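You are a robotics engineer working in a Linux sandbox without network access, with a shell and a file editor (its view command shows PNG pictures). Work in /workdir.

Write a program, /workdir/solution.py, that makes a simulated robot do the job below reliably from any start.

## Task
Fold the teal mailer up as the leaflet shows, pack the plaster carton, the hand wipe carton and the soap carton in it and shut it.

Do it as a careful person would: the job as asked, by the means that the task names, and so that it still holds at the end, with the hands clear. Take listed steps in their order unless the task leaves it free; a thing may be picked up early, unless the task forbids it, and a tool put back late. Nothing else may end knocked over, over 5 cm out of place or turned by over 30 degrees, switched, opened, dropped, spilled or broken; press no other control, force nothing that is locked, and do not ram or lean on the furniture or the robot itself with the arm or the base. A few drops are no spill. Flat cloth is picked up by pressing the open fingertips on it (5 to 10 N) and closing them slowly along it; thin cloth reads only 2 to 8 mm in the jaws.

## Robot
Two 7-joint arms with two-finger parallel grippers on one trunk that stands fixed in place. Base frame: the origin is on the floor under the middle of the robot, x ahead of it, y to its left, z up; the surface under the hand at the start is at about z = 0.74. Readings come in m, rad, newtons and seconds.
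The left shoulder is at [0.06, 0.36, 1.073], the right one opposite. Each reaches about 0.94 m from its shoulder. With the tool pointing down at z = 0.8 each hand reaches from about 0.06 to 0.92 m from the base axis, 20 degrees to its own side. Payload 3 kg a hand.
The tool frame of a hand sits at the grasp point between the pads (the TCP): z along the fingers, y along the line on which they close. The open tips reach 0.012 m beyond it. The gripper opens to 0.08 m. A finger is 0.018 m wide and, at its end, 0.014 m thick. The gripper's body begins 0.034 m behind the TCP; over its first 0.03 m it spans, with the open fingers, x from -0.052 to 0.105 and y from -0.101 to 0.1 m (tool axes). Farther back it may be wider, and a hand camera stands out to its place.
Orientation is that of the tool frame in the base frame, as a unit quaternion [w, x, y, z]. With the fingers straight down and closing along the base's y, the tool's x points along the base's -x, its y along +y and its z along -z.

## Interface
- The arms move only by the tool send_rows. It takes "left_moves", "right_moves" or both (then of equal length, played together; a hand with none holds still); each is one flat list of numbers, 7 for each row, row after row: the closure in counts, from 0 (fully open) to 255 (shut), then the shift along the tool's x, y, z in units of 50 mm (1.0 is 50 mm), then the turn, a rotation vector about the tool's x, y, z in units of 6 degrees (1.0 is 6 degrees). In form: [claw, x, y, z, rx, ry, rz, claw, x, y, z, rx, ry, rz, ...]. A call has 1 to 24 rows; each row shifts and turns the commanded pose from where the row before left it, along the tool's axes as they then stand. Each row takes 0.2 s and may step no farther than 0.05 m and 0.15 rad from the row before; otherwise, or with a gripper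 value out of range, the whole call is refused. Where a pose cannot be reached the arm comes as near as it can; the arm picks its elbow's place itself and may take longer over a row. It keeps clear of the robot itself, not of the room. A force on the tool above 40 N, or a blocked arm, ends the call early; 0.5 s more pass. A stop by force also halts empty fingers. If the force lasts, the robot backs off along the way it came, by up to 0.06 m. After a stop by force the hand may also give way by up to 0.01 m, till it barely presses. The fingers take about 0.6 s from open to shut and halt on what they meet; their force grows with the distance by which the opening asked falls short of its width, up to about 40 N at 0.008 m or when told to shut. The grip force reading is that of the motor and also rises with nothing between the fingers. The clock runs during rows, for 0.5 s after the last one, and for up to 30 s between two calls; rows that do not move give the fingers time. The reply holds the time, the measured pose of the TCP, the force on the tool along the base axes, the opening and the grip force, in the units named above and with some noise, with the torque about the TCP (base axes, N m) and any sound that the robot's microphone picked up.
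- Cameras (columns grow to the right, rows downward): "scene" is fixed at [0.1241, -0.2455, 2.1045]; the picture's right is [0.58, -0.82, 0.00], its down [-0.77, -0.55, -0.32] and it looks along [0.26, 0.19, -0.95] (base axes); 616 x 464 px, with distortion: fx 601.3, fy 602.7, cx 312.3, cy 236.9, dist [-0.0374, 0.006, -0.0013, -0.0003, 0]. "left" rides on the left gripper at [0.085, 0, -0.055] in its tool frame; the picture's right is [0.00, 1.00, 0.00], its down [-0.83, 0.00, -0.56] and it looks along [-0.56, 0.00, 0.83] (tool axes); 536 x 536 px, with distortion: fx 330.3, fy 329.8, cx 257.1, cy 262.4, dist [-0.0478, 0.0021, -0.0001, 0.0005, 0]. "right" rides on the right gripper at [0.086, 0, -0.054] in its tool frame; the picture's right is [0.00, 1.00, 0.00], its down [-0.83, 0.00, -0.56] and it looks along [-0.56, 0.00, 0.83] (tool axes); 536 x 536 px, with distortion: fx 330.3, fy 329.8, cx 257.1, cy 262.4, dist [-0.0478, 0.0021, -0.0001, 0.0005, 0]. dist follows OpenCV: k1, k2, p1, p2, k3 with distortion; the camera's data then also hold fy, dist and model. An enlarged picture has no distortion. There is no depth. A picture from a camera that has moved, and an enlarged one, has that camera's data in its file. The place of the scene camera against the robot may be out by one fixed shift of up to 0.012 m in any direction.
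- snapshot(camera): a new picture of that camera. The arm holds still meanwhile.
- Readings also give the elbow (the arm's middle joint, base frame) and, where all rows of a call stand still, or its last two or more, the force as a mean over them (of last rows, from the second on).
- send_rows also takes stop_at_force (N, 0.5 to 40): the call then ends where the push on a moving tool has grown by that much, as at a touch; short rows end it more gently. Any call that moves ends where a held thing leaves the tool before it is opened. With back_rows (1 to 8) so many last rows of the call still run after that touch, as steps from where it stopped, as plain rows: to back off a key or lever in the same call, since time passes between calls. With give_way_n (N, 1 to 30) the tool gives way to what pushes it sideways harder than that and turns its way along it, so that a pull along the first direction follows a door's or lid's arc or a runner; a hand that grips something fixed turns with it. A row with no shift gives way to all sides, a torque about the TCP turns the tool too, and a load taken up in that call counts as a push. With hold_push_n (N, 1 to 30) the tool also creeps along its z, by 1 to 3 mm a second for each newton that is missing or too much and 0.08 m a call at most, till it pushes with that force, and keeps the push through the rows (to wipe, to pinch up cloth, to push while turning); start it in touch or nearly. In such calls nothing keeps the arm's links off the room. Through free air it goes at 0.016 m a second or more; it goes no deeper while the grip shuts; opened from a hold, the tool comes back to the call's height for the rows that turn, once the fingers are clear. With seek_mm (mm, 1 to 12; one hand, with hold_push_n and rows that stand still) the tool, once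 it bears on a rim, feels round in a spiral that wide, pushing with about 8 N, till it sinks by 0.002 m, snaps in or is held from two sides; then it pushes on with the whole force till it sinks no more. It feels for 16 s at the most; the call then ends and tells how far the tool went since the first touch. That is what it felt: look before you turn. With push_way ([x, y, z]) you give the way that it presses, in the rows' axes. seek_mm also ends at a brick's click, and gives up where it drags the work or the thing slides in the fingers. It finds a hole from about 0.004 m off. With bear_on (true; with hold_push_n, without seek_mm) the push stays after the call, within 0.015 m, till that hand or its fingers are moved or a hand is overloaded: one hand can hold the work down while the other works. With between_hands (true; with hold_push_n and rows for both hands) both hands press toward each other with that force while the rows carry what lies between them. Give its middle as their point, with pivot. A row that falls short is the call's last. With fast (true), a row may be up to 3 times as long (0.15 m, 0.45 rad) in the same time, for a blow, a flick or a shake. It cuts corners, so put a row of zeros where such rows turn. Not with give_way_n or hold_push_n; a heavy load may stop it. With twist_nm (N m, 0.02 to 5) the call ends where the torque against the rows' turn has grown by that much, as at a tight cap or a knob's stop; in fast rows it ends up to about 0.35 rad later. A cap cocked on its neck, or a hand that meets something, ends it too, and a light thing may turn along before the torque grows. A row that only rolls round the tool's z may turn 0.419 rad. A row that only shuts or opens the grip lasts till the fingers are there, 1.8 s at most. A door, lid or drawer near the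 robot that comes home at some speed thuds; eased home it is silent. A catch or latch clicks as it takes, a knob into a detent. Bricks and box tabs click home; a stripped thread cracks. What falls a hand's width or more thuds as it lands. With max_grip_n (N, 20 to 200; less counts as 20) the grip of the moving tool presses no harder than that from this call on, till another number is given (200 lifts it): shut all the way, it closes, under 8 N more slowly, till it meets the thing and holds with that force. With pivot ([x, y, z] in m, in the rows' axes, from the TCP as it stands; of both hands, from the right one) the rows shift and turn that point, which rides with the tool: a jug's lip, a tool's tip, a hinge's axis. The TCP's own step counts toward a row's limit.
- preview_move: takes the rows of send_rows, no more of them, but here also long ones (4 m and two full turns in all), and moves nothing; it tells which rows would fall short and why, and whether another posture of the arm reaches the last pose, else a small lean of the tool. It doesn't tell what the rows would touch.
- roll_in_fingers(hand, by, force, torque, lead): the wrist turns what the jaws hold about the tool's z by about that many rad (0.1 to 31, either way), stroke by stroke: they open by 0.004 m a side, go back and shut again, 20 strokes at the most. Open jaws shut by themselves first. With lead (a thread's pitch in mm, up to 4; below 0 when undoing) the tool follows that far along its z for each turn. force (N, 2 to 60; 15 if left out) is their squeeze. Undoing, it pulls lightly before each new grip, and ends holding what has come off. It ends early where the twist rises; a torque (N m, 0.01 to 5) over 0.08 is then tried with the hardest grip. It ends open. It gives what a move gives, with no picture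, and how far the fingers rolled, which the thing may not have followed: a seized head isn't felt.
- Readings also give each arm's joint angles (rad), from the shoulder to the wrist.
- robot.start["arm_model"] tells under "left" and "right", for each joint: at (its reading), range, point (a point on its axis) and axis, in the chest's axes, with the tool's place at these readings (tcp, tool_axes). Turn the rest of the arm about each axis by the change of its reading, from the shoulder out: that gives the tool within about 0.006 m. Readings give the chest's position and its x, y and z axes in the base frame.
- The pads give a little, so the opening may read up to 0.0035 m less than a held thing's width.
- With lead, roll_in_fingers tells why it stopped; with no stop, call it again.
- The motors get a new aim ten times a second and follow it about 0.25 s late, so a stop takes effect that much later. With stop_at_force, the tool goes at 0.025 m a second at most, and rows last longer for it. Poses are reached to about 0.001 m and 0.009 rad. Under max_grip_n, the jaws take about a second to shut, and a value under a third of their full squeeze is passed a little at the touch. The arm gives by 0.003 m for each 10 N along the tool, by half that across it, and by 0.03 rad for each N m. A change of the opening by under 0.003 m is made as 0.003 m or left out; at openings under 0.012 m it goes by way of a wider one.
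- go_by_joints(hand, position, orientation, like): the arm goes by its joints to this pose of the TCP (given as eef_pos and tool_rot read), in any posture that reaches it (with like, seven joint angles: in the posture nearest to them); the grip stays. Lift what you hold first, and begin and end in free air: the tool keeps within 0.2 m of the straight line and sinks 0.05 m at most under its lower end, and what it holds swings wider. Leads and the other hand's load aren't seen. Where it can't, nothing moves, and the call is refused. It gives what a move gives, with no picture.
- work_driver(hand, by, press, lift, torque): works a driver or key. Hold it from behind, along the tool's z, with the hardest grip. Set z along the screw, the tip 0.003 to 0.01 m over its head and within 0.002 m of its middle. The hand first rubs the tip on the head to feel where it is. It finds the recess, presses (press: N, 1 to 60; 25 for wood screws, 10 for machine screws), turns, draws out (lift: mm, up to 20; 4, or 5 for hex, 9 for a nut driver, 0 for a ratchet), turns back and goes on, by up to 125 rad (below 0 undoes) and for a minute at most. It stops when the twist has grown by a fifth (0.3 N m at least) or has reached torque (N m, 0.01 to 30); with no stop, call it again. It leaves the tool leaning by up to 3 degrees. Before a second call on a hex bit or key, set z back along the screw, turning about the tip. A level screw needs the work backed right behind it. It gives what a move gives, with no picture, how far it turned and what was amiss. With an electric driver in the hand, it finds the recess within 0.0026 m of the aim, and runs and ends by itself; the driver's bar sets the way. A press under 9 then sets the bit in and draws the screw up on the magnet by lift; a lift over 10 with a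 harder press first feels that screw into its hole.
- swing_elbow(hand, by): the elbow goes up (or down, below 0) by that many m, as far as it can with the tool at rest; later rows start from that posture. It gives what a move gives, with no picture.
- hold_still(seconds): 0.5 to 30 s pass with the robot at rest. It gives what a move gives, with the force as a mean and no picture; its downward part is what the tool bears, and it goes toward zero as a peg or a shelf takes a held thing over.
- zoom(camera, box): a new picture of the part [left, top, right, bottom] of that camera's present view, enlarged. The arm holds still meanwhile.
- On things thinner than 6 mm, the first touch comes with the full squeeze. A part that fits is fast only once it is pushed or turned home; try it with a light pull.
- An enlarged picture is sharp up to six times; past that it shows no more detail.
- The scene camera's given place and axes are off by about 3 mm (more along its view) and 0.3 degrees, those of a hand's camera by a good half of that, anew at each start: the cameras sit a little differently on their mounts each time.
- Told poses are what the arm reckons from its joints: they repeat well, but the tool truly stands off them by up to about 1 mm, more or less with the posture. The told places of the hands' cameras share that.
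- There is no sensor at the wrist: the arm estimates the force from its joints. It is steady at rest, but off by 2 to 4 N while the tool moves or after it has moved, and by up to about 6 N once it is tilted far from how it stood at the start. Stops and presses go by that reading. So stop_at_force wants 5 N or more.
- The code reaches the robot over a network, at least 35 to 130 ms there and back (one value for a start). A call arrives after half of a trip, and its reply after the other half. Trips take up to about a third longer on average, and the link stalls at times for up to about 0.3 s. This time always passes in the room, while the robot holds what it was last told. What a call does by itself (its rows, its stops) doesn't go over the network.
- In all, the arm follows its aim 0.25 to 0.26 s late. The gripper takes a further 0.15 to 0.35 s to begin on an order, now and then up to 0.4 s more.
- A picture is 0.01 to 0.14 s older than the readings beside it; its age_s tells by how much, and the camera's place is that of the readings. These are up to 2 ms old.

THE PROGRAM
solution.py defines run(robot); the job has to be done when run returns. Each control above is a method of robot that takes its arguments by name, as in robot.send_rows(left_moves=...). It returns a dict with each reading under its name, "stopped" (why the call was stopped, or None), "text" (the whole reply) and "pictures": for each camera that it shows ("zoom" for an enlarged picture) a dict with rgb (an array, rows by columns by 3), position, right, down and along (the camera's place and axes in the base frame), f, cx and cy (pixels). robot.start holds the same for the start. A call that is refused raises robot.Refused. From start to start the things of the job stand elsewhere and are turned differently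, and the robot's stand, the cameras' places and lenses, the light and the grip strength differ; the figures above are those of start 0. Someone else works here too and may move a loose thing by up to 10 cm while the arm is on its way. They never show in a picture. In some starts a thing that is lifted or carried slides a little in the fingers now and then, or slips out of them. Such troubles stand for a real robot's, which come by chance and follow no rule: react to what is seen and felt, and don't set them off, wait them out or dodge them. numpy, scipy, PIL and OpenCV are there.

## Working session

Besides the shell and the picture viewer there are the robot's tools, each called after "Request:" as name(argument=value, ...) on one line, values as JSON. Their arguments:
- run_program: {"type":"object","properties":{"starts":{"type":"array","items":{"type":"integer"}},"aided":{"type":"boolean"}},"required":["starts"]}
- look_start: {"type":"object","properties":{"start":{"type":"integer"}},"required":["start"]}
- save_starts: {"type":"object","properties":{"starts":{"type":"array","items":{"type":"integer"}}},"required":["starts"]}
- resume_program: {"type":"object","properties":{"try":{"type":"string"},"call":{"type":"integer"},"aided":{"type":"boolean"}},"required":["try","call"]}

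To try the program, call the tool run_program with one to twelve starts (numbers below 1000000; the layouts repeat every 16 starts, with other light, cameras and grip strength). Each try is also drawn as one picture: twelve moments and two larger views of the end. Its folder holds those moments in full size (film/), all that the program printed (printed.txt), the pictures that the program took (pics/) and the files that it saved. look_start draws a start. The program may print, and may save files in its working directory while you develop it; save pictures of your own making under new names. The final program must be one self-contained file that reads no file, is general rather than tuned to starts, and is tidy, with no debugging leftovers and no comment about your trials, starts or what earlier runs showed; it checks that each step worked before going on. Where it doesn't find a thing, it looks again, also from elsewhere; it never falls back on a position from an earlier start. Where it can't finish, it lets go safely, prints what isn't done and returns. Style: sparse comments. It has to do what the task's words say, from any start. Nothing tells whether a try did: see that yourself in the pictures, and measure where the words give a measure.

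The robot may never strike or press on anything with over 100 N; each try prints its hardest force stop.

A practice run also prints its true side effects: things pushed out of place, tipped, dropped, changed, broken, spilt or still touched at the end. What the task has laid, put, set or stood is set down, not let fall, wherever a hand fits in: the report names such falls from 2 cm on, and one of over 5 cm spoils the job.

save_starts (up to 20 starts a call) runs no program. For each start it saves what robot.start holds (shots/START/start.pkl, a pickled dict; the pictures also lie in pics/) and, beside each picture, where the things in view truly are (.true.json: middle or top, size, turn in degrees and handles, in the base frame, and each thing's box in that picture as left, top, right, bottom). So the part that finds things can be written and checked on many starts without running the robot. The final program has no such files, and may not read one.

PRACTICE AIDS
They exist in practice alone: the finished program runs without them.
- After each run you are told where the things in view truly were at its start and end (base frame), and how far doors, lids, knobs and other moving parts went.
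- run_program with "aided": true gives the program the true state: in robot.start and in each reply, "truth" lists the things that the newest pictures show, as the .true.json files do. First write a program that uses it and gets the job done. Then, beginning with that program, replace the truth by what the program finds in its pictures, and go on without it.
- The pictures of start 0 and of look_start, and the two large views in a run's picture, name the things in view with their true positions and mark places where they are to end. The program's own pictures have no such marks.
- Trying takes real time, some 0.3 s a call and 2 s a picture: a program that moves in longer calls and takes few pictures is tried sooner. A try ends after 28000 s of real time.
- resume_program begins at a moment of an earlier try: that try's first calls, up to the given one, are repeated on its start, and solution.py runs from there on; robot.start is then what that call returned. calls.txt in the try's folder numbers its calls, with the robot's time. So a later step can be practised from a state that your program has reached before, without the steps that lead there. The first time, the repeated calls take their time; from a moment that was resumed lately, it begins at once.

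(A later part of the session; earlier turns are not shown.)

```bash
cd /workdir && cat src/c_poses.py src/z_dev.py
```

```text
# Fingers are held a little askew wherever they press, so that they touch with one corner.
PLUMB = upright(-90)
HOLDING = rz(8) @ ry(5) @ rx(-31) @ upright(90)
BACKING = rz(4) @ ry(2) @ rx(-28) @ upright(90)
LEADING_CORNER = TIP * [-1, 1, 1]
LID_HINGE = np.array([0, 60, 59.5])


def corner(frame, point, axes, toward=(0, 0, -1)):
    """The pose that puts at point the corner of the shut fingertips that reaches farthest along toward."""
    signs = np.append(np.sign(np.array(toward) @ axes[:, :2] + 1e-9), 1)
    return frame.pose(point - axes @ (signs * TIP), axes)


def pusher(crease, y, z, lean=0):
    """Shut fingers outside a flap, their leading corner at y, z. The flap lies along -y of crease."""
    axes = rz(-4) @ ry(-2) @ rx(lean - 2) @ PLUMB
    return crease.pose((0, y, z) - axes @ LEADING_CORNER, axes)


def on_face(crease, angle, radius, lean):
    return pusher(crease, -radius * cos(angle) - 1.5 * sin(angle), 1.5 + radius * sin(angle) - 1.5 * cos(angle), lean)


def behind_flap(crease, length, angle, lap=12):
    """Leaning fingers that carry a flap's edge while it is low and push on its face once it is steep."""
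    lean = np.interp(angle, [70, 120], [28, 32])
    if angle >= 90 - lean:
        return on_face(crease, angle, length - lap, lean)
    y = -length * cos(angle) - 1.5 * sin(angle) + lap * sin(lean)
    z = 1.5 + length * sin(angle) - 1.5 * cos(angle) - lap * cos(lean)
    return pusher(crease, y, max(z, 1.5 + 18 * sin(lean)), lean)


def on_tuck(box, hinge, slope, x, out=36, lean=0):
    """Jaws across the tuck flap, which starts at hinge (y, z) and rises at slope."""
    axes = rx(slope - 90) @ ry(lean) @ upright(180)
    return box.pose((x, hinge[0] + out * cos(slope), hinge[1] + out * sin(slope)), axes)


def on_front(box, side, angle, lift=0, out=40, aside=1):
    """Jaws across the front wall, set and leaning away from the side that is worked on."""
    axes = rx(90 - angle) @ ry(-side * 20 * aside) @ upright(90 + 90 * side)
    return box.pose((-side * (10 + 40 * aside), -59 - out * cos(angle), 1.5 + out * sin(angle) + lift), axes)


def behind_ear(box, side, wall, wall_angle, angle):
    """Shut fingers on the outer face of an ear; wall is -1 for the front and 1 for the back."""
    axes = rx(22) @ ry(side * 20) @ PLUMB if wall > 0 else ry(side * 18) @ PLUMB
    up = np.array([0, wall * cos(wall_angle), sin(wall_angle)])
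    inward, outward = np.array([0, -wall * sin(wall_angle), cos(wall_angle)]), np.array([side, 0, 0])
    along, normal = outward * cos(angle) + inward * sin(angle), inward * cos(angle) - outward * sin(angle)
    x, y, z = normal @ axes
    standoff = 1.5 + 9 * abs(x) + 15 * abs(y) + max(0, -19 * z)
    tip = np.array([side * 97.3, wall * 59, 1.5]) + 34 * up + 36 * along - standoff * normal
    return box.pose(tip - TIP[2] * axes[:, 2], axes)


def astride_side(box, side, inside, z, jaws, lean=0):
    """Jaws across a side wall, the leading edge of the inner fingertip that far inside its crease."""
    offset = ry(side * lean) @ [-side * (jaws / 2 + TIP[1]), 0, -TIP[2]]
    return box.pose((side * (100.7 - inside), 0, z) - offset, ry(side * lean) @ PLUMB)


def behind_side(box, side, outer, roll, jaws):
    """The inner finger on the outside of a side flap that stands at outer and is curled by roll."""
    slope = outer + roll
    reach, lap = (62, 15) if slope < 90 else (48, 0)
    inside = min(3, max(0, roll / 3)) - 61 * cos(outer) - reach * cos(slope)
    z = 61 * sin(outer) + reach * sin(slope) - lap
    return astride_side(box, side, inside, z, jaws, np.interp(slope, [90, 135], [20, 0]))


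def at_wing(box, side, outside, ahead, jaws=46, slope=90):
    """Level jaws pointing in from the side; the front finger's tip is outside the wing's crease and ahead of the lid."""
    up, forward = np.array([0, cos(slope), sin(slope)]), np.array([0, -sin(slope), cos(slope)])
    place = np.array([side * (89.5 + outside + TIP[2]), 61.6, 59.4]) + 66 * up + (ahead - jaws / 2) * forward
    return box.pose(place, tool((-side, 0, 0), up))


def behind_lid(box, slope, gap=0):
    normal = np.array([0, sin(slope), -cos(slope)])
    return corner(box, LID_HINGE + (0, 100 * cos(slope), 100 * sin(slope)) + (1.5 + gap) * normal, BACKING, -normal)


def tuck_spot(slope, tuck, radius, gap=0):
    """Where (y, z) a fingertip touches the outside of the tuck flap, with the lid at slope."""
    way = slope + tuck
    gap += 1.5 + max(0, 14 * sin(208 - way))
    return LID_HINGE[1:] + (114.6 * cos(slope) + radius * cos(way) + gap * sin(way),
                            114.6 * sin(slope) + radius * sin(way) - gap * cos(way))


def over_lid(box, spot, jaws, finger=-1, lean=28):
    """Open jaws leaning to the front, the inner corner of the front (-1) or the rear (1) fingertip at spot."""
    along, across = np.array([0, sin(lean), -cos(lean)]), np.array([0, cos(lean), sin(lean)])
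    return box.pose((0, *spot) - finger * jaws / 2 * across - TIP[2] * along, rz(3) @ tool(along, (-1, 0, 0)))


def in_corner(blank, pair, side, gap, z):
    """Upright fingers in one of two opposite nooks of the flat blank, between an ear and a side flap."""
    x, y = np.abs(blank.axes.T @ upright(180))[:2, :2] @ TIP[:2] + gap
    return blank.point((side * (153 + x), -side * pair * (60.4 + y), z)), upright(180)


def plan_drags(blank, goal):
    """Lists of places to drag the blank along, each with the pair of nooks that keeps the arms apart."""
    drags, hub = [], goal.sub(0, 55).origin
    while len(drags) < 4:
        want = wrap(goal.yaw - blank.yaw)
        lines = {pair: (blank.yaw - 23 * pair) % 180 for pair in SIDES}
        turns = {pair: np.clip(want, 19 - line, 161 - line) for pair, line in lines.items() if 16 < line < 164}
        pair = min(turns, key=lambda pair: abs(want - turns[pair]))
        turn, start = turns[pair], blank.sub(0, 55)
        stops = [start] + [Frame(500, hub[1], blank.yaw + turn * part) for part in (0, 1) if abs(want) > 15]
        stops += [goal.sub(0, 55)] * int(abs(want - turn) < 1)
        places = [a.toward(b, part).sub(0, -55) for a, b in zip(stops, stops[1:]) for part in np.linspace(
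            0, 1, 2 + int(np.linalg.norm(b.origin - a.origin) / 20 + abs(wrap(b.yaw - a.yaw)) / 6))[1:]]
        drags.append((pair, [blank] + places))
        if abs(want - turn) < 1:
            break
        blank = places[-1]
    return drags


def clearance(points, name, carton):
    """How far a carton lies from the nearest of some points."""
    beyond = np.abs(carton.local(points)[:, :2]) - np.array(CARTONS[name][:2]) / 2
    return np.linalg.norm(np.maximum(beyond, 0), axis=1).min()
import pickle, time
np.set_printoptions(precision=1, suppress=True, linewidth=220)
TN = {'front wall': 'front', 'back wall': 'back', 'lid': 'lid', 'tuck flap': 'tuck'}
for _s, _n in ((1, 'right'), (-1, 'left')):
    for _a, _b in (('front ear', 'front ear'), ('back ear', 'back ear'), ('lid wing', 'wing'), ('outer wall', 'outer'), ('wall top', 'top'), ('inner wall', 'inner')): TN[_n + ' ' + _a] = (_b, _s)
def short(n): return n[0].upper() if isinstance(n, str) else 'lr'[n[1] > 0] + ''.join(w[0] for w in n[0].split())
def true_state(truth, old):
    T = {t['name'].replace('teal mailer ', ''): t for t in truth}
    if 'teal mailer' not in T: return None
    PIV = {'left outer wall': (-100.7, 0), 'right outer wall': (100.7, 0), 'front wall': (0, -59), 'back wall': (0, 59)}
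    FL = {'left wall top': (-158.7, 0), 'right wall top': (158.7, 0), 'left inner wall': (-165.6, 0), 'right inner wall': (165.6, 0), 'lid': (0, 117), 'tuck flap': (0, 231.6)}
    A = [(0, 0)]; B = [T['teal mailer']['centre'][:2]]
    for n, v in {**PIV, **FL}.items():
        if n in T and (n in PIV or T[n]['pivot'][2] < 0.7425): A.append(v); B.append(T[n]['pivot'][:2])
    A = np.array(A); B = 1000 * np.array(B); a = A - A.mean(0); c = B - B.mean(0)
    y = np.degrees(np.arctan2((a[:, 0] * c[:, 1] - a[:, 1] * c[:, 0]).sum(), (a * c).sum())) if len(A) > 2 else T['teal mailer']['yaw']
    m = Mailer(Frame(*(B.mean(0) - rz(y)[:2, :2] @ A.mean(0)), y), {**old.fold, **{TN[n]: t['now'] for n, t in T.items() if n in TN}})
    m.tilt = T['teal mailer']['tilt']; m.seen = [TN[n] for n in T if n in TN]; return m
class Spy:
    """Logs pictures, truth and moves."""
    def __init__(s, robot): s.r = robot; s.start = robot.start; s.shots = []; s.log = open('moves.txt', 'w'); s.job = None; s.n = 0; s.old = {}; s.clock = 0
    def __getattr__(s, k):
        def f(**kw):
            r = getattr(s.r, k)(**kw); s.n += 1; s.clock = r.get('clock', s.clock)
            if k == 'snapshot':
                p = dict(r['pictures'][kw['camera']]); s.shots.append(dict(n=s.n, cam=kw['camera'], pic=p, truth=r.get('truth') or [])); return r
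            import sys; fr = sys._getframe(1)
            while fr.f_code.co_name in ('send', 'move', 'hop', 'dwell', 'pinch', 'press', 'reach'): fr = fr.f_back
            o = '%d t%.0f %s:%d' % (s.n, s.clock, fr.f_code.co_name, fr.f_lineno); B = s.job.box
            for h in HANDS:
                if h + '_moves' in kw or k != 'send_rows' or r[h + '_eef_pos'][2] < 0.9:
                    p = 1000 * np.array(r[h + '_eef_pos']) - TABLE
                    o += ' %s%s e%.1f F%s o%.0f' % (h[0], B.local(p).round().astype(int), np.linalg.norm(p - s.job.arms.told[h][0]), (np.array(r[h + '_contact_force']) @ B.axes).round().astype(int), 1000 * r[h + '_opening'])
            m = true_state(r.get('truth') or [], s.job.mailer)
            if m:
                new = {n: m.fold[n] for n in m.seen if abs(m.fold[n] - s.old.get(n, 0)) >= 1.5}; s.old.update(new)
                o += ' ' + ' '.join('%s=%.0f' % (short(n), v) for n, v in new.items()) + ' M%s %.0f t%d' % (B.local(m.frame.origin)[:2].round().astype(int), wrap(m.frame.yaw - B.yaw), m.tilt)
            for ln in r['text'].split('\n'):
                if ln.strip() and not ln.startswith(('clock', 'left_', 'right_', 'chest', 'left joints', 'right joints', 'stopped', 'stops so far')): o += ' | ' + ln[:140]
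            if r['stopped']: o += ' STOP ' + r['stopped'][:90]
            print(o, file=s.log, flush=True); return r
        return f
USE_TRUTH = True
def run(robot):
    spy = Spy(robot); job = spy.job = Job(spy); looks = []; out = open('looks.txt', 'w'); G = globals(); real = G.get('locate')
    def loc(mailer, views, creases):
        shots = spy.shots[-len(views):]; t = true_state(sum((s['truth'] for s in shots), []), mailer); t0 = time.time()
        m = real(mailer, views, creases) if real else None
        looks.append(dict(shots=[s['n'] for s in shots], prior=(*mailer.frame.origin[:2], mailer.frame.yaw, dict(mailer.fold)), creases=creases, mounts=job.mounts, true=t and (*t.frame.origin[:2], t.frame.yaw, t.fold, t.seen, t.tilt)))
        b = t if USE_TRUTH else m or mailer
        o = 'look@%d t%.0f (%.0f %.0f %.1f) ' % (spy.n, spy.clock, *b.frame.origin[:2], b.frame.yaw) + ' '.join('%s=%.0f' % (short(n), b.fold[n]) for n in b.fold if n in creases or abs(b.fold[n] - mailer.fold[n]) > 3)
        if m and t: o += ' ERR %s %.1f ' % (t.frame.local(m.frame.origin)[:2], wrap(m.frame.yaw - t.frame.yaw)) + ' '.join('%s%+.0f' % (short(n), m.fold[n] - t.fold[n]) for n in t.seen if abs(m.fold[n] - t.fold[n]) > 3)
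        print(o + ('' if m or not real else ' LOST'), file=out, flush=True)
        return Mailer(t.frame, t.fold) if USE_TRUTH else m
    G['locate'] = loc
    try:
        if robot.start['clock'] > 1:
            st = pickle.loads(RESUME); job.mounts, job.span = st['mounts'], st['span']; job.cartons = {n: Frame(*v) for n, v in st['cartons'].items()}; job.mailer = Mailer(Frame(*st['prior'][:3]), st['prior'][3]); job.look(*st['creases'])
        else: job.get_bearings()
        job.fold_up(); job.fill(); job.shut(); print('DONE')
    except (GiveUp, Snag) as e: print('GAVE UP', repr(e)); job.arms.let_go()
    finally:
        for l in looks: l.update(span=job.span, cartons={n: (*f.origin[:2], f.yaw) for n, f in job.cartons.items()})
        pickle.dump(dict(shots=spy.shots, looks=looks), open('log.pkl', 'wb'))
```

```bash
cd /workdir && cat src/b_vision.py && cat runs/071_start13/looks.txt
```

```text
# name: (length, width, hue)
CARTONS = {'plaster carton': (90, 46, 221), 'hand wipe carton': (85, 48, 49), 'soap carton': (72, 44, 326)}
CARTON_HEIGHT = 17
SIDES = (1, -1)


def cut_pattern():
    """name: (parent, a point of the crease on one of the axes, outline in the flat blank)."""
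    def mirror(half):
        return half + [(-x, y) for x, y in half[::-1]]

    tuck_corner = [(65.3 + 20 * cos(a), 264 + 20 * sin(a)) for a in (0, 30, 60, 90)]
    panels = {'floor': (None, None, mirror([(100.7, -59), (100.7, 59)])),
              'front': ('floor', (0, -59), mirror([(97.3, -59), (97.3, -117.3), (10.5, -117.3), (7.5, -110), (1, -107)])),
              'back': ('floor', (0, 59), mirror([(97.3, 59), (97.3, 117)])),
              'lid': ('back', (0, 117), mirror([(89.5, 117), (89.5, 231.6)])),
              'tuck': ('lid', (0, 231.6), mirror([(85.3, 231.6)] + tuck_corner))}
    ear = [(97.3, 63), (149, 63), (153, 67), (153, 99.6), (128, 113.4), (97.3, 116)]
    wing = [(89.5, 120.5), (100.5, 123), (113, 132), (127, 148.5), (139, 168), (139, 208.4), (89.5, 226)]
    for s in SIDES:
        for name, parent, outline in (
                ('front ear', 'front', [(x, -y) for x, y in ear]), ('back ear', 'back', ear), ('wing', 'lid', wing),
                ('outer', 'floor', [(100.7, -60.4), (158.7, -60.4), (158.7, 60.4), (100.7, 60.4)]),
                ('top', ('outer', s), [(158.7, -57), (165.6, -56.6), (165.6, 56.6), (158.7, 57)]),
                ('inner', ('top', s), [(165.6, -56.6), (222.8, -53.5), (222.8, 53.5), (165.6, 56.6)])):
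            panels[name, s] = parent, (s * outline[0][0], 0), [(s * x, y) for x, y in outline]
    return panels


class Pattern:
    """The flat blank as a map of its panels and as points along their rims."""

    def __init__(self):
        self.panels = cut_pattern()
        self.names = list(self.panels)
        self.outlines = [np.array(outline, float) for _, _, outline in self.panels.values()]
        self.map = np.full((1300, 1300), -1, np.int16)
        for index, outline in enumerate(self.outlines):
            cv2.fillPoly(self.map, [np.int32(16 * (2 * outline + 650))], index, shift=4)
        rims = []
        for index, outline in enumerate(self.outlines):
            turn = np.sign(cv2.contourArea(np.float32(outline), oriented=True))
            for a, b in zip(outline, np.roll(outline, -1, axis=0)):
                length = np.linalg.norm(b - a)
                along, n = (b - a) / length, int(length / 5)
                rims += [(index, *(a + (b - a) * (k + 0.5) / n), 0, *along, 0, turn * along[1], -turn * along[0], 0)
                         for k in range(n)]
        rims = np.array(rims)
        self.owner, self.point, self.along, self.out = rims[:, 0].astype(int), rims[:, 1:4], rims[:, 4:7], rims[:, 7:]
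        self.neighbour = self.panel_at(self.point + 0.9 * self.out)

    def panel_at(self, points):
        column, row = np.moveaxis(np.clip(2 * points[..., :2] + 650.5, 0, 1299).astype(int), -1, 0)
        return self.map[row, column]


PATTERN = Pattern()


class Mailer:
    """Where the mailer lies and how far each crease is folded."""

    def __init__(self, frame, fold=None):
        self.frame, self.fold = frame, dict(fold or dict.fromkeys(PATTERN.names[1:], 0.0))

    def changed(self, shift=(0, 0, 0), folds=()):
        x, y, _ = self.frame.origin
        return Mailer(Frame(x + shift[0], y + shift[1], self.frame.yaw + shift[2]), {**self.fold, **dict(folds)})

    def placed(self):
        """For each panel, the axes and origin that carry its middle plane from the flat blank into the room."""
        placed = {'floor': (self.frame.axes, self.frame.point((0, 0, 1.5)))}
        for name, angle in self.fold.items():
            parent, (x, y), _ = PATTERN.panels[name]
            axes, origin = placed[parent]
            turned = axes @ (rx(np.sign(y) * angle) if y else ry(-np.sign(x) * angle))
            placed[name] = turned, origin + (axes - turned) @ (x, y, 0)
        return [np.array(part) for part in zip(*placed.values())]

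    def outlines(self):
        return [origin + outline @ axes[:, :2].T for outline, axes, origin in zip(PATTERN.outlines, *self.placed())]

    def rims(self, view):
        """The rim points that a view shows: their numbers, the faces they lie on, pixels, outward normals, spacing."""
        axes, origins = self.placed()
        own = axes[PATTERN.owner]
        points = origins[PATTERN.owner] + np.einsum('nij,nj->ni', own, PATTERN.point)
        face = 1.5 * np.sign(np.einsum('ni,ni->n', view.place - points, own[:, :, 2]))
        points += face[:, None] * own[:, :, 2]
        eye = np.einsum('pi,pij->pj', view.place - origins, axes)[:, None]
        rays = (points - view.place) @ axes
        part = -eye[..., 2] / (rays[..., 2] + 1e-9)
        panel = np.arange(len(axes))[:, None]
        hidden = (PATTERN.panel_at(eye + part[..., None] * rays) == panel) & (part > 0) & (part < 0.997)
        hidden = (hidden & (panel != PATTERN.owner)).any(axis=0)
        pixels = view.project(points)
        along, out = (view.project(points + np.einsum('nij,nj->ni', own, way)) - pixels
                      for way in (PATTERN.along, PATTERN.out))
        spacing = np.linalg.norm(along, axis=1) + 1e-9
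        normals = along[:, ::-1] * [1, -1] / spacing[:, None]
        normals *= np.sign(np.einsum('ni,ni->n', normals, out))[:, None]
        keep = np.flatnonzero(~hidden & (PATTERN.neighbour < 0) & (sample(view.clear, pixels) > 0))
        return keep, face[keep], pixels[keep], normals[keep], spacing[keep]

    def rim_points(self, numbers, faces):
        axes, origins = self.placed()
        owner = PATTERN.owner[numbers]
        return origins[owner] + np.einsum('nij,nj->ni', axes[owner], PATTERN.point[numbers] + np.outer(faces, (0, 0, 1)))


def sample(image, pixels):
    if not pixels.size:
        return np.zeros(pixels.shape[:-1] + image.shape[2:])
    flat = np.float32(pixels).reshape(len(pixels), -1, 2)
    return cv2.remap(image, flat, None, cv2.INTER_LINEAR).reshape(pixels.shape[:-1] + image.shape[2:])


class View:
    """A hand camera's picture, taken with the jaws open."""

    def __init__(self, picture, hand, mount):
        self.hand = hand
        self.told = 1000 * np.array(picture['position']) - TABLE, np.column_stack(
            [picture['right'], picture['down'], picture['along']])
        self.remount(mount)
        self.focus = np.array([picture['f'], picture.get('fy', picture['f'])])
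        self.middle, self.dist = np.array([picture['cx'], picture['cy']]), picture.get('dist', np.zeros(5))
        rgb = picture['rgb'].astype(np.float32)
        bright, dim = rgb.max(axis=2), rgb.min(axis=2)
        self.rgb = rgb = rgb * np.float32(0.55 / np.median(rgb[(dim > 0.75 * bright) & (bright > 60)], axis=0))
        self.hsv = cv2.cvtColor(cv2.GaussianBlur(rgb, (0, 0), 0.7), cv2.COLOR_RGB2HSV)
        x, y = np.moveaxis((np.dstack(np.indices(rgb.shape[:2])[::-1]) - self.middle) / self.focus, 2, 0)
        fingers = (y > 0.23) & (abs(x) > 0.32) | (y > 0.71)
        self.clear = cv2.erode(np.uint8(~fingers), np.ones((7, 7)), borderValue=0)
        self.teal = cv2.GaussianBlur(np.maximum(rgb[..., 1:].min(axis=2) - rgb[..., 0], 0), (0, 0), 0.7)
        self.blot = (self.coloured(187, 16, 0.3) * self.clear)[::2, ::2]

    def remount(self, mount):
        """Apply the camera's own shift and turn on its mount."""
        place, axes = self.told
        self.place = place + axes @ mount[:3]
        self.axes = axes @ Rotation.from_rotvec(mount[3:], degrees=True).as_matrix()

    def coloured(self, hue, spread, saturation):
        h, s, v = np.moveaxis(self.hsv, 2, 0)
        return np.uint8((abs(wrap(h - hue)) < spread) & (s > saturation) & (v > 0.05))

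    def project(self, points):
        local = (points - self.place) @ self.axes
        x, y = np.moveaxis(np.clip(local[..., :2] / np.maximum(local[..., 2:], 1), -2, 2), -1, 0)
        (k1, k2, p1, p2, k3), rr = self.dist, x * x + y * y
        scale = 1 + rr * (k1 + rr * (k2 + rr * k3))
        return self.middle + self.focus * np.stack([x * scale + 2 * p1 * x * y + p2 * (rr + 2 * x * x),
                                                    y * scale + 2 * p2 * x * y + p1 * (rr + 2 * y * y)], axis=-1)

    def ground(self, pixels, z=0):
        flat = cv2.undistortPoints(((pixels - self.middle) / self.focus)[:, None], np.eye(3), np.array(self.dist))[:, 0]
        rays = np.column_stack([flat, np.ones(len(flat))]) @ self.axes.T
        return self.place + rays * (z - self.place[2]) / np.minimum(rays[:, 2:], -1e-3)


def mismatch(mailer, views):
    """How much the mailer's silhouette differs from the teal in the views, as a part of its area."""
    outlines, wrong, area = mailer.outlines(), 0, 1
    ends = np.cumsum([len(outline) for outline in outlines])[:-1]
    for view in views:
        drawn = np.zeros_like(view.blot)
        for polygon in np.split(np.int32(8 * view.project(np.vstack(outlines))), ends):
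            cv2.fillPoly(drawn, [polygon], 1, shift=4)
        wrong += cv2.countNonZero((drawn & view.clear[::2, ::2]) ^ view.blot)
        area += cv2.countNonZero(view.blot)
    return wrong / area


def shuffle(mailer, views, steps):
    """Shift and turn the mailer for as long as its silhouette fits better."""
    best = mismatch(mailer, views)
    for step in steps:
        while True:
            tries = [mailer.changed(way * step * [1, 1, 0.4]) for way in np.vstack([np.eye(3), -np.eye(3)])]
            costs = [mismatch(other, views) for other in tries]
            if min(costs) >= best:
                break
            best, mailer = min(costs), tries[np.argmin(costs)]
    return mailer


def search(mailer, views):
    """Find the mailer, folded as it is, anywhere in the views."""
    blobs = []
    for view in views:
        count, labels, sizes, _ = cv2.connectedComponentsWithStats(view.blot)
        if count > 1:
            blobs.append(view.ground(2.0 * np.argwhere(labels == 1 + sizes[1:, 4].argmax())[:, ::-1]))
    if not blobs:
        return mailer
    middle = np.median(np.vstack(blobs), axis=0)
    own = mailer.frame.local(np.vstack(mailer.outlines()).mean(axis=0))
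    tries = [shuffle(Mailer(Frame(*(middle - rz(yaw) @ own)[:2], yaw), mailer.fold), views, (32, 16))
             for yaw in range(0, 360, 30)]
    return shuffle(min(tries, key=lambda other: mismatch(other, views)), views, (8, 4, 2))


def match_rims(mailer, view, reach):
    """Follow each rim point's normal to the place where the teal ends."""
    numbers, faces, pixels, normals, spacing = mailer.rims(view)
    offsets = np.arange(-reach - 0.5, reach + 0.6, 0.5)
    profile = sample(view.teal, pixels[:, None] + offsets[:, None] * normals[:, None])
    drop = np.maximum(profile[:, :-2] - profile[:, 2:], 0) / (profile.max(axis=1, keepdims=True) + 0.03)
    offsets = offsets[1:-1]
    peak = offsets[(drop * np.exp(-(offsets / reach) ** 2)).argmax(axis=1)]
    near = drop ** 2 * (abs(offsets - peak[:, None]) <= 1.5) + 1e-12
    found = pixels + normals * (near @ offsets / near.sum(axis=1))[:, None]
    beyond = sample(view.teal, found + 4 * normals) / (profile.max(axis=1) + 0.03)
    weights = np.clip(drop.max(axis=1) / 0.1 - 0.5, 0, 1) * np.minimum(spacing, 1) * np.clip(1.2 - beyond, 0.3, 1)
    return numbers, faces, found, normals, weights


def rim_misses(mailer, view, match):
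    numbers, faces, found, normals, weights = match
    return weights * np.einsum('ni,ni->n', view.project(mailer.rim_points(numbers, faces)) - found, normals)


def calibrate(blank, views):
    """Fit the flat blank's place together with how both cameras sit on their mounts."""
    def unpack(numbers):
        mounts = dict(zip(HANDS, numbers[3:].reshape(2, 6) * [2, 2, 2, 0.2, 0.2, 0.2]))
        for view in views:
            view.remount(mounts[view.hand])
        return blank.changed(numbers[:3]), mounts

    def misses(numbers):
        mailer = unpack(numbers)[0]
        return np.concatenate([rim_misses(mailer, *pair) for pair in zip(views, matches)] + [numbers[3:]])

    numbers = np.zeros(15)
    for reach in (9, 5, 3):
        matches = [match_rims(unpack(numbers)[0], view, reach) for view in views]
        numbers = least_squares(misses, numbers, loss='soft_l1', f_scale=0.5, max_nfev=8).x
    return unpack(numbers)


def carton_patch(name, view, span, z):
    """The pixels of a carton's colour that lie together, and where they would be at the height z."""
    mask = cv2.morphologyEx(view.coloured(CARTONS[name][2], 12, 0.22), cv2.MORPH_OPEN, np.ones((2, 2), np.uint8))
    pixels = np.argwhere(mask)[:, ::-1] - 0.5
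    points = view.ground(pixels, z) if len(pixels) else np.zeros((0, 3))
    keep = (points[:, 0] > 230) & (points[:, 0] < 900) & (points[:, 1] > span[0] - 20) & (points[:, 1] < span[1] + 150)
    pixels, points = pixels[keep], points[keep]
    if len(points) < 60:
        return None
    some = points[::len(points) // 60]
    middle = some[(np.linalg.norm(some[:, None] - some, axis=2) < 45).sum(axis=1).argmax()]
    for _ in range(3):
        keep = np.linalg.norm(points - middle, axis=1) < 72
        middle = points[keep].mean(axis=0)
    return pixels[keep], points[keep]


def find_carton(name, views, span, bottom=0):
    """The place of a carton that lies flat at the height bottom, and how badly it fits the best view."""
    length, width, _ = CARTONS[name]
    corners = np.array([(x * length / 2, y * width / 2, bottom + z) for x in SIDES for y in SIDES
                        for z in (0, CARTON_HEIGHT)])
    ways = np.array([(cos(a), sin(a)) for a in range(0, 360, 10)]).T
    best = None, np.inf
    for view in views:
        patch = carton_patch(name, view, span, bottom + CARTON_HEIGHT)
        if patch is None:
            continue
        (x, y), (a, b), yaw = cv2.minAreaRect(np.float32(patch[1][:, :2]))
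        extent, scale = (patch[0] @ ways).max(axis=0), np.linalg.norm(patch[1][0] - view.place) / view.focus[0]
        fit = least_squares(lambda n: scale * ((view.project(Frame(*n).point(corners)) @ ways).max(axis=0) - extent),
                            (x, y, yaw + 90 * (a < b)), loss='soft_l1')
        if np.abs(fit.fun).mean() < best[1]:
            best = Frame(*fit.x), np.abs(fit.fun).mean()
    return best


def table_end(view, side):
    """How far the bare table reaches along y on one side: to its edge or to the tape."""
    ys = side * np.arange(120.0, 680, 2)
    pixels = view.project(np.array([[(x, y, 0) for x in range(420, 760, 5)] for y in ys]))
    bare = (sample(view.clear, pixels) > 0) & (sample(cv2.dilate(view.blot, np.ones((5, 5))), pixels / 2) == 0)
    colours = np.log(sample(view.rgb, pixels) + 0.02)
    for k in range(len(ys) - 4):
        both = bare[k] & bare[k + 4]
        if both.sum() > 40 and np.median(np.abs(colours[k + 4] - colours[k])[both].max(axis=1)) > 0.1:
            return ys[k + 3]
    return None
look@41 t54 (502 -188 -3.7) 
look@50 t69 (506 -90 -17.9) 
look@69 t99 (508 -92 -17.4) T=59
look@84 t127 (507 -97 -17.8) F=16 T=59
look@97 t152 (507 -97 -17.8) F=83
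look@111 t176 (508 -96 -17.6) B=31 L=1 T=45
look@124 t205 (508 -96 -17.9) B=73 L=-23 T=35
look@135 t224 (529 -31 -89.8) 
look@152 t262 (529 -31 -90.0) rfe=86 rbe=80
look@170 t303 (528 -31 -90.0) lfe=86 lbe=82 lw=10
look@185 t327 (528 -30 -90.0) ro=38
look@235 t415 (464 -130 -62.1) B=67 L=-24 T=36 ro=49 rt=43 ri=69
look@239 t418 (470 -127 -62.1) B=67 L=-24 T=36 ro=49 rt=43 ri=69
look@287 t494 (534 -15 -100.0) B=67 L=-18 T=46 rbe=74 ro=49 rt=45 ri=70
look@290 t496 (534 -15 -99.8) B=67 L=-18 T=46 ro=39 rt=45 ri=70
look@306 t524 (495 17 -100.0) B=67 L=-20 T=42 rbe=87 ro=51 rt=46 ri=67
look@309 t526 (496 17 -100.8) B=67 L=-20 T=42 ro=51 rt=46 ri=67
```

```bash
cd /workdir && grep -n "hold_tuck" runs/071_start13/moves.txt | head -3; awk '$1>=178 && $1<=236' runs/071_start13/moves.txt | cut -c1-200; grep -n "def take_tuck" -A22 dev/ops3.py
```

```text
151:186 t331 hold_tuck:1020 l[-49 160 244] e1.1 F[0 1 2] o60 r[247  -1  98] e0.8 F[-1 -1 -2] o0  M[0 0] 0 t0
152:187 t332 hold_tuck:1021 l[-49 153 178] e1.0 F[0 2 2] o60 r[247  -1  98] e0.6 F[-1 -1 -2] o0  M[0 0] 0 t0
153:188 t334 hold_tuck:1022 l[-49 154 178] e0.9 F[1 1 2] o2 r[247  -1  98] e0.6 F[-1 -1 -2] o0 T=38 B=70 M[-1 -8] -0 t0
178 t319 raise_side:1007 l[-51 -60  41] e1.9 F[-1  0  5] o2 r[120 -33 104] e1.1 F[ 1  0 -2] o0 rt=7 rfe=89 ro=83 rbe=86 M[-1 -1] 0 t0
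179 t321 raise_side:1008 l[-50 -60  41] e1.8 F[2 2 4] o2 r[245 -33  83] e0.5 F[ 1  0 -2] o0 ri=1 rt=2 ro=38 rfe=86 M[-1 -1] 0 t0
180 t322 leave_front:974 l[-50 -60  41] e0.9 F[1 0 0] o36 r[245 -33  82] e0.5 F[ 1  0 -2] o0 F=84 M[-1 -1] 0 t0
181 t324 leave_front:975 l[ -50 -100  152] e1.1 F[0 1 1] o36 r[245 -33  82] e0.5 F[ 1  0 -2] o0 rbe=80 M[-1 -1] 0 t0
182 t326 views:668 l[-49 -99 271] e1.1 F[0 1 1] o36 r[245 -33 270] e1.0 F[ 0  0 -1] o0  M[-1 -1] 0 t0
183 t327 views:668 l[-151   18  330] e1.1 F[-1 -1  1] o80 r[124  17 330] e1.0 F[ 0 -1 -2] o80  M[-1  0] 0 t0
186 t331 hold_tuck:1020 l[-49 160 244] e1.1 F[0 1 2] o60 r[247  -1  98] e0.8 F[-1 -1 -2] o0  M[0 0] 0 t0
187 t332 hold_tuck:1021 l[-49 153 178] e1.0 F[0 2 2] o60 r[247  -1  98] e0.6 F[-1 -1 -2] o0  M[0 0] 0 t0
188 t334 hold_tuck:1022 l[-49 154 178] e0.9 F[1 1 2] o2 r[247  -1  98] e0.6 F[-1 -1 -2] o0 T=38 B=70 M[-1 -8] -0 t0
189 t337 hold_tuck:1024 l[-49  74 204] e1.2 F[0 1 0] o2 r[247  -1  98] e0.6 F[-1 -1 -2] o0 T=42 B=80 M[ -1 -40] -0 t3
190 t340 roll_side:1036 r[123   0 114] e0.5 F[ 1 -1 -1] o0 T=40 ri=4 rt=5 rbe=88 ro=84 L=-20 rfe=88 M[ -2 -38] -1 t3
191 t341 roll_side:1038 r[ 78   0 107] e0.7 F[2 1 0] o0 ri=13 rt=34 rbe=98 ro=92 rfe=102 M[ -4 -38] -1 t3
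192 t343 roll_side:1039 r[100  -1 108] e1.1 F[-1  0  1] o46 ri=11 rt=45 rbe=89 ro=88 rfe=89 M[ -2 -37] -0 t2
193 t344 roll_side:1040 r[87  0 78] e0.7 F[1 1 3] o46 rbe=93 rt=69 ri=24 ro=90 M[ -4 -38] -1 t2
194 t346 roll_side:1045 r[85 -1 37] e1.4 F[-1 -2  2] o46 rbe=89 ri=70 ro=88 rt=72 T=34 L=-12 M[ -1 -24] 1 t0
195 t347 roll_side:1046 r[86 -1 31] e1.7 F[-2 -3  4] o46 ri=74 M[  0 -23] 1 t0
196 t350 roll_side:1047 r[98 -1 29] e1.5 F[-1 -3  0] o9 ro=90 ri=112 rt=68 B=82 M[  0 -21] 1 t0
197 t351 roll_side:1050 r[98 -1 29] e5.8 F[ 2 -5 15] o9  M[  0 -21] 1 t0
198 t354 roll_side:1051 r[97  0 29] e8.7 F[ 2 -9 21] o26 ri=98 rt=70 M[  0 -21] 1 t0
199 t355 roll_side:1054 r[98 -1 30] e1.1 F[-1 -2 -1] o26 ri=101 rt=68 M[  1 -21] 1 t0
200 t357 roll_side:1055 r[98 -1 30] e1.2 F[ 0 -2 -1] o9 ri=112 M[  0 -21] 1 t0
201 t358 roll_side:1050 r[98 -1 30] e6.6 F[ 4 -6 16] o9  M[  0 -21] 1 t0
202 t361 roll_side:1051 r[96  0 28] e8.2 F[ 3 -8 20] o26 ri=92 rt=77 M[  0 -21] 1 t0
203 t362 roll_side:1054 r[98 -1 29] e1.2 F[-3 -2 -2] o26 ri=98 rt=70 M[  1 -21] 1 t0
204 t364 roll_side:1055 r[98 -1 30] e1.3 F[ 0 -3 -1] o9 ri=112 M[  0 -20] 1 t0
205 t365 roll_side:1050 r[98 -1 30] e6.3 F[ 3 -5 14] o9  M[  0 -20] 1 t0
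206 t368 roll_side:1051 r[97  0 28] e7.7 F[ 1 -8 17] o26 ri=91 rt=77 M[  0 -20] 1 t0
207 t369 roll_side:1054 r[98  0 30] e1.0 F[-1 -2 -2] o26 ri=98 rt=70 L=-14 M[  1 -20] 1 t0
208 t371 roll_side:1055 r[98 -1 30] e1.3 F[-1 -3 -1] o9 ri=111 B=84 M[  0 -19] 1 t0
209 t372 roll_side:1050 r[98 -1 30] e6.9 F[ 3 -8 17] o9  M[  0 -20] 1 t0
210 t375 roll_side:1051 r[97  0 28] e7.9 F[ 2 -6 18] o26 ri=92 rt=78 M[  0 -19] 1 t0
211 t376 roll_side:1054 r[98  0 30] e1.0 F[-1 -2 -1] o26 ri=98 rt=71 M[  1 -19] 1 t0
212 t378 roll_side:1055 r[98 -1 30] e1.3 F[-1 -2  0] o9 ri=111 rt=69 M[  0 -19] 1 t0
213 t379 roll_side:1050 r[98 -1 30] e7.1 F[ 2 -6 14] o9  M[  0 -19] 1 t0
214 t382 roll_side:1051 r[97 -1 28] e7.7 F[ 1 -7 17] o26 ri=90 rt=78 M[  0 -20] 1 t0
215 t384 roll_side:1054 r[98 -1 30] e1.4 F[-1 -2 -2] o26 ri=96 rt=72 M[  1 -19] 1 t0
216 t385 roll_side:1055 r[98  0 30] e0.9 F[-1 -2 -1] o9 ri=112 rt=68 M[  0 -18] 1 t0
217 t387 roll_side:1050 r[98  0 30] e7.0 F[ 3 -6 15] o9  M[  0 -18] 1 t0
218 t390 roll_side:1051 r[97 -1 28] e7.8 F[ 1 -6 16] o26 ri=90 rt=78 M[  0 -19] 1 t0
219 t391 roll_side:1054 r[98 -1 30] e1.2 F[-2 -2 -2] o26 ri=96 rt=72 M[  1 -19] 1 t0
220 t393 roll_side:1055 r[98 -1 31] e2.0 F[ 0 -2 -1] o9 ri=112 rt=68 M[  0 -18] 1 t0
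221 t394 roll_side:1050 r[98  0 31] e8.0 F[ 4 -6 17] o9  M[  0 -19] 1 t0
222 t397 roll_side:1051 r[97 -1 28] e7.8 F[ 0 -7 15] o26 ri=89 rt=79 M[  0 -18] 1 t0
223 t398 roll_side:1054 r[98  0 31] e1.2 F[-2 -2 -2] o26 ri=96 rt=72 M[  1 -18] 1 t0
224 t400 roll_side:1055 r[98 -1 31] e1.4 F[-1 -2 -2] o9 ri=112 rt=68 M[  0 -18] 1 t0
225 t401 roll_side:1050 r[98 -1 31] e7.4 F[ 3 -6 14] o9  M[  0 -18] 1 t0
226 t404 roll_side:1051 r[97  0 28] e7.8 F[ 0 -5 14] o26 ri=88 rt=80 M[  0 -19] 1 t0
227 t405 roll_side:1054 r[98 -1 31] e1.6 F[-2 -2 -2] o26 ri=96 rt=72 L=-15 M[  1 -19] 1 t0
228 t407 roll_side:1055 r[98 -1 32] e2.2 F[-2 -2 -1] o9 ri=112 rt=68 M[  0 -19] 1 t0
229 t408 roll_side:1056 r[107  -6 112] e14.3 F[ 17 -14 -20] o10 ri=119 rt=60 T=56 L=2 B=88 M[ 15 -46] 1 t35
230 t410 roll_side:1061 l[-50  76 205] e1.5 F[-2  4  5] o61 r[100  -2 121] e3.0 F[ 1 -4 -7] o9 T=77 L=-6 M[  6 -38] -0 t32
231 t411 roll_side:1062 l[-49  60 268] e1.4 F[-1  0 -1] o60 r[ 99   0 123] e1.0 F[-1  0 -2] o9 T=50 L=-10 M[  1 -35] 0 t31
232 t412 views:668 l[-49  61 272] e2.1 F[-1  2  5] o61 r[ 99  -2 271] e2.5 F[ 0 -2 -8] o9 L=-48 T=46 M[  5 -42] 3 t32
233 t415 views:668 l[-151   19  330] e1.6 F[ 2 -2  0] o80 r[124  18 330] e0.8 F[ 0  0 -2] o80 rfe=86 ri=69 rt=43 ro=49 rbe=80 B=67 M[100 -64] 28 t55 | heard: thud
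236 t417 views:668 l[-159   18  327] e1.0 F[1 1 1] o80 r[ 43 -89 326] e0.5 F[ 0  0 -1] o80  M[0 6] -0 t55
145:def take_tuck(b, F, H, x, lean):
146-    B, Ld, T = now(b, 'back wall', 67), now(b, 'lid', -27), now(b, 'tuck flap', 33); print(B, Ld, T)
147-    def at(B, e, d, dz=0, r=34): return tuckpose(F, x, 59 + 58 * cd(B) + 114.6 * cd(e), 1.5 + 58 * sd(B) + 114.6 * sd(e) + dz, d, lean, r)
148-    hop(b, H, at(B, B + Ld, B + Ld + T, r=100), claw=jaw(60)); b.go(**{H: at(B, B + Ld, B + Ld + T)}, step=0.02)
149-    b.go(**{H: at(B, B + Ld, B + Ld + T)}, claw=255, wait=3); stat(b, F, 'tuck')
150-    A = np.linspace([B, B + Ld, B + Ld + T, 0], [92, 77, 103, 4], 9)
151-    b.go(**{H: [at(*a) for a in A]}); f0 = b.force(H)[2]; dz = 4
152-    for _ in range(6):
153-        miss = 8 - (b.force(H)[2] - f0)
154-        if miss < 1.5: break
155-        dz -= miss / 2.6; b.go(**{H: at(92, 77, 103, dz)}, step=0.002)
156-    stat(b, F, 'pressed')
```

```bash
cd /workdir && cat runs/071_start0/looks.txt | head -14; grep -E "drag_blank|let_go|crease_front|hoist" runs/071_start0/moves.txt | cut -c1-230 | head -44; sed -n '183,187p' runs/071_start13/calls.txt | cut -c1-100; grep fold_back runs/071_start13/moves.txt | cut -c1-150
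```

```text
look@29 t46 (519 -82 74.6) 
look@48 t79 (535 -190 23.8) 
look@51 t81 (535 -190 23.8) 
look@71 t120 (502 -160 1.7) 
look@76 t127 (502 -160 1.6) 
look@81 t135 (502 -160 1.6) 
look@86 t142 (502 -160 1.6) 
look@97 t164 (505 -164 -20.4) 
look@115 t194 (508 -166 -19.7) T=58
look@127 t215 (450 -178 -31.7) F=25 T=53
look@131 t218 (450 -178 -31.7) F=25 T=53
look@147 t250 (451 -178 -31.7) F=83
look@161 t273 (451 -178 -31.7) B=31 L=1 T=45
look@177 t307 (451 -183 -31.5) B=72 L=-23 T=36
30 t50 drag_blank:829 l[176  80  62] e1.9 F[ 1 -1  3] o0 r[-177  -79   61] e2.0 F[0 1 1] o0  M[0 0] -0 t0
31 t51 drag_blank:830 l[176  80  21] e1.5 F[0 0 1] o0 r[-177  -78   22] e2.4 F[0 0 2] o0  M[0 0] -0 t0
32 t53 drag_blank:831 l[170  75  15] e1.6 F[2 1 0] o0 r[-171  -73   14] e1.7 F[-2  0  0] o0  M[0 0] 0 t0
33 t57 drag_blank:832 l[  90 -106   14] e77.4 F[ 0 -2  1] o0 r[-241   61   15] e98.9 F[-1  0  1] o6  M[-91 -55] -41 t0 STOP stopped in row 14 (right hand): the force on the tool passed its limit at 40 N (the readin
34 t58 drag_blank:832 l[  97 -103   14] e2.3 F[0 0 2] o0 r[-240   57   15] e1.6 F[-2  4  8] o0  M[-89 -57] -41 t0
35 t59 drag_blank:832 l[  96 -107   14] e82.2 F[1 0 0] o10 r[-239   59   15] e100.0 F[-1 -2  1] o0  M[-88 -55] -41 t0 STOP stopped in row 3 (left hand): the force on the tool passed its limit at 40 N (the readings
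36 t60 drag_blank:832 l[  94 -104   14] e1.1 F[ 2 -3  2] o0 r[-239   59   15] e3.2 F[0 4 8] o0  M[-88 -55] -41 t0
37 t61 drag_blank:832 l[  89 -108   14] e76.2 F[0 1 2] o0 r[-233   80   15] e78.6 F[2 2 0] o0  M[-87 -46] -43 t0 STOP stopped in row 3 (left hand): the force on the tool passed its limit at 40 N (the readings
38 t64 drag_blank:832 l[  94 -104   14] e0.9 F[-1 -3  3] o0 r[-244   43   15] e14.4 F[0 4 7] o0  M[-86 -55] -41 t0
39 t65 drag_blank:832 l[  64 -126   14] e45.6 F[ 0 -1  2] o0 r[-228   86   15] e70.9 F[0 0 2] o0  M[-100  -44] -51 t0 STOP stopped in row 5 (right hand): the force on the tool passed its limit at 40 N (the reading
40 t67 let_go:214 l[  64 -127   14] e0.7 F[1 1 1] o0 r[-228   85   15] e0.1 F[-1  1  2] o0  M[-100  -44] -51 t0
41 t69 let_go:214 l[  64 -127  124] e0.5 F[ 1 -1  1] o0 r[-228   85   15] e0.1 F[0 1 2] o0  M[-100  -44] -51 t0
42 t70 let_go:214 l[  64 -127  270] e0.6 F[ 1 -1  0] o0 r[-228   85   15] e0.1 F[-1  1  2] o0  M[-100  -45] -51 t0
43 t72 let_go:214 r[-228   86   15] e0.3 F[-1  1  2] o0  M[-100  -45] -51 t0
44 t75 let_go:214 r[-227   85  125] e0.4 F[1 0 0] o0  M[-100  -44] -51 t0
45 t76 let_go:214 r[-228   87  271] e1.4 F[0 1 0] o0  M[-100  -45] -51 t0
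52 t85 drag_blank:829 l[175  83  60] e1.2 F[2 1 1] o0 r[-174  -83   60] e0.8 F[-1  0  0] o0  M[0 0] 0 t0
53 t86 drag_blank:830 l[175  84  19] e1.1 F[ 0 -1  1] o0 r[-174  -84   20] e0.4 F[-2  0  0] o0  M[0 0] 0 t0
54 t88 drag_blank:831 l[169  78  14] e0.9 F[3 3 3] o0 r[-168  -78   13] e0.8 F[-2  0 -1] o0  M[0 0] 0 t0
55 t90 drag_blank:832 l[158  34  14] e3.4 F[1 2 4] o0 r[-205   46   13] e4.1 F[-1  1  0] o0  M[-23  39] -26 t0 STOP stopped in row 7 (left hand): the force on the tool passed its limit at 40 N (the readings
56 t94 drag_blank:832 l[165  63  14] e0.8 F[ 1 -3  4] o0 r[-195   10   13] e0.5 F[-2  0  0] o0  M[-16  36] -18 t0
57 t95 drag_blank:832 l[160  42  14] e11.3 F[0 0 2] o0 r[-202   36   14] e13.8 F[-2  0 -1] o0  M[-21  42] -25 t0 STOP stopped in row 3 (left hand): the force on the tool passed its limit at 40 N (the readings
58 t98 drag_blank:832 l[165  63  14] e0.7 F[ 1 -3  2] o0 r[-196   10   14] e0.9 F[0 1 0] o0  M[-16  39] -19 t0
59 t99 drag_blank:832 l[158  38  14] e6.7 F[0 2 2] o0 r[-205   42   14] e7.4 F[-1  0  1] o0  M[-23  40] -26 t0 STOP stopped in row 3 (left hand): the force on the tool passed its limit at 40 N (the readings
60 t102 drag_blank:832 l[165  62  14] e1.0 F[-1 -3  3] o0 r[-195   10   13] e0.5 F[-2  1  0] o0  M[-16  36] -19 t0
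61 t104 drag_blank:832 l[163  50  14] e20.0 F[0 1 2] o0 r[-199   27   13] e23.2 F[-1  0  0] o0  M[-18  41] -22 t0 STOP stopped in row 3 (left hand): the force on the tool passed its limit at 40 N (the readings
62 t105 let_go:214 l[163  50  14] e0.3 F[0 1 2] o0 r[-199   26   13] e1.0 F[-1  1  1] o0  M[-18  41] -22 t0
63 t107 let_go:214 l[164  50 125] e1.2 F[0 0 1] o0 r[-199   26   13] e1.0 F[-1  1  1] o0  M[-18  41] -22 t0
64 t109 let_go:214 l[164  51 270] e0.6 F[1 0 1] o0 r[-199   26   13] e1.0 F[-1  0  0] o0  M[-18  41] -22 t0
65 t110 let_go:214 r[-199   26   13] e0.2 F[-1  0  0] o0  M[-18  41] -22 t0
66 t114 let_go:214 r[-199   26  123] e0.4 F[0 0 1] o0  M[-18  41] -22 t0
67 t115 let_go:214 r[-200   27  271] e1.2 F[-1  1  0] o0  M[-18  41] -22 t0
72 t123 drag_blank:829 l[-68 133 271] e239.9 F[1 0 0] o0 r[ 87 -92 271] e227.1 F[-1  0  1] o0  M[0 0] -0 t0 | left hand out of reach, approached as far as the arm can: row 5 (row 5: the arm would meet the other arm; short by 0.012
77 t131 drag_blank:829 l[-84 160 270] e240.0 F[2 0 1] o0 r[ 72 -68 270] e231.8 F[-1  0  0] o0  M[0 0] 0 t0 | left hand out of reach, approached as far as the arm can: row 5 (row 5: the arm would meet the other arm; short by 0.013 
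82 t138 drag_blank:829 l[-84 160 270] e240.4 F[1 1 0] o0 r[ 71 -68 271] e232.6 F[-1  0  0] o0  M[0 0] 0 t0 | left hand out of reach, approached as far as the arm can: row 5 (row 5: the arm would meet the other arm; short by 0.013 
87 t148 drag_blank:829 l[-169   83   60] e1.3 F[1 1 0] o0 r[170 -81  60] e0.8 F[-2  0  0] o0  M[0 0] -0 t0
88 t148 drag_blank:830 l[-169   83   20] e1.1 F[1 1 0] o0 r[170 -82  20] e0.8 F[-2  1  0] o0  M[0 0] -0 t0
89 t151 drag_blank:831 l[-164   77   13] e1.0 F[0 0 1] o0 r[164 -76  13] e0.5 F[0 0 1] o0  M[0 0] -0 t0
90 t153 drag_blank:832 l[-118  135   13] e1.4 F[0 0 1] o0 r[ 136 -134   13] e0.6 F[-1  1  0] o0  M[ 3 -4] -22 t0
91 t154 drag_blank:833 l[-121  141  100] e1.1 F[0 2 0] o0 r[ 137 -141  100] e0.9 F[-1 -1  1] o0  M[ 3 -4] -22 t0
116 t197 hoist:912 l[ 32 282 111] e1.9 F[0 1 2] o36 r[-15 -85 125] e1.5 F[-1  0  0] o0  M[0 0] -0 t0
117 t198 hoist:914 l[ 31 282 111] e1.3 F[0 2 1] o36 r[-14 -84  22] e1.5 F[-1 -1  0] o0  M[0 0] -0 t0
118 t200 hoist:914 l[ 31 282 111] e0.9 F[0 2 1] o36 r[-14 -84  18] e5.3 F[-5 -1 19] o0  M[0 0] -0 t0
119 t202 hoist:915 l[ 31 246  35] e1.2 F[-1  0  3] o36 r[-14 -84  18] e5.3 F[-6 -1 20] o0  M[0 0] -0 t0
183 327.1 s send_rows
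184 327.1 s snapshot
185 327.3 s snapshot
186 331.0 s send_rows
187 332.3 s send_rows
112 t180 fold_back:949 l[-49 289  50] e1.0 F[1 0 3] o0 r[-51 -36 124] e1.3 F[ 0  0 -1] o0  M[0 0] -0 t0
113 t181 fold_back:950 l[-49 289  50] e0.5 F[1 0 2] o0 r[-52 -35  22] e2.3 F[0 0 0] o0  M[0 0] -0 t0
114 t182 fold_back:950 l[-49 289  50] e0.7 F[1 0 2] o0 r[-52 -36  16] e5.1 F[ 0 -4  7] o0  M[0 0] -0 t0
115 t183 fold_back:950 l[-49 289  50] e0.8 F[1 0 2] o0 r[-52 -36  16] e8.2 F[-1 -7 16] o0  M[0 0] -0 t0
116 t184 fold_back:951 l[-50 224  51] e0.9 F[1 2 2] o0 r[-52 -35  16] e8.2 F[-2 -5 16] o0 T=47 B=33 M[0 0] 0 t0
117 t188 fold_back:952 l[-50  87  55] e1.2 F[2 4 0] o0 r[-52 -35  16] e8.2 F[-1 -5 16] o0 B=82 L=6 T=49 M[0 1] -0 t0
118 t191 fold_back:953 l[-49  39  42] e6.7 F[-4 15 14] o0 r[-51 -35  15] e8.0 F[ 0 -8 15] o0 B=134 L=-49 T=18 M[0 0] -0 t0
119 t198 fold_back:954 l[-49  39  42] e6.2 F[-3 14 13] o0 r[-51 -36  15] e8.0 F[ 0 -8 16] o0 L=-51 T=21 M[0 0] -0 t0
120 t201 fold_back:955 l[-49 244  50] e0.8 F[ 1 -1  1] o0 r[-51 -35  16] e8.1 F[ 0 -8 15] o0 B=73 L=-23 T=35 M[0 0] -0 t0
```

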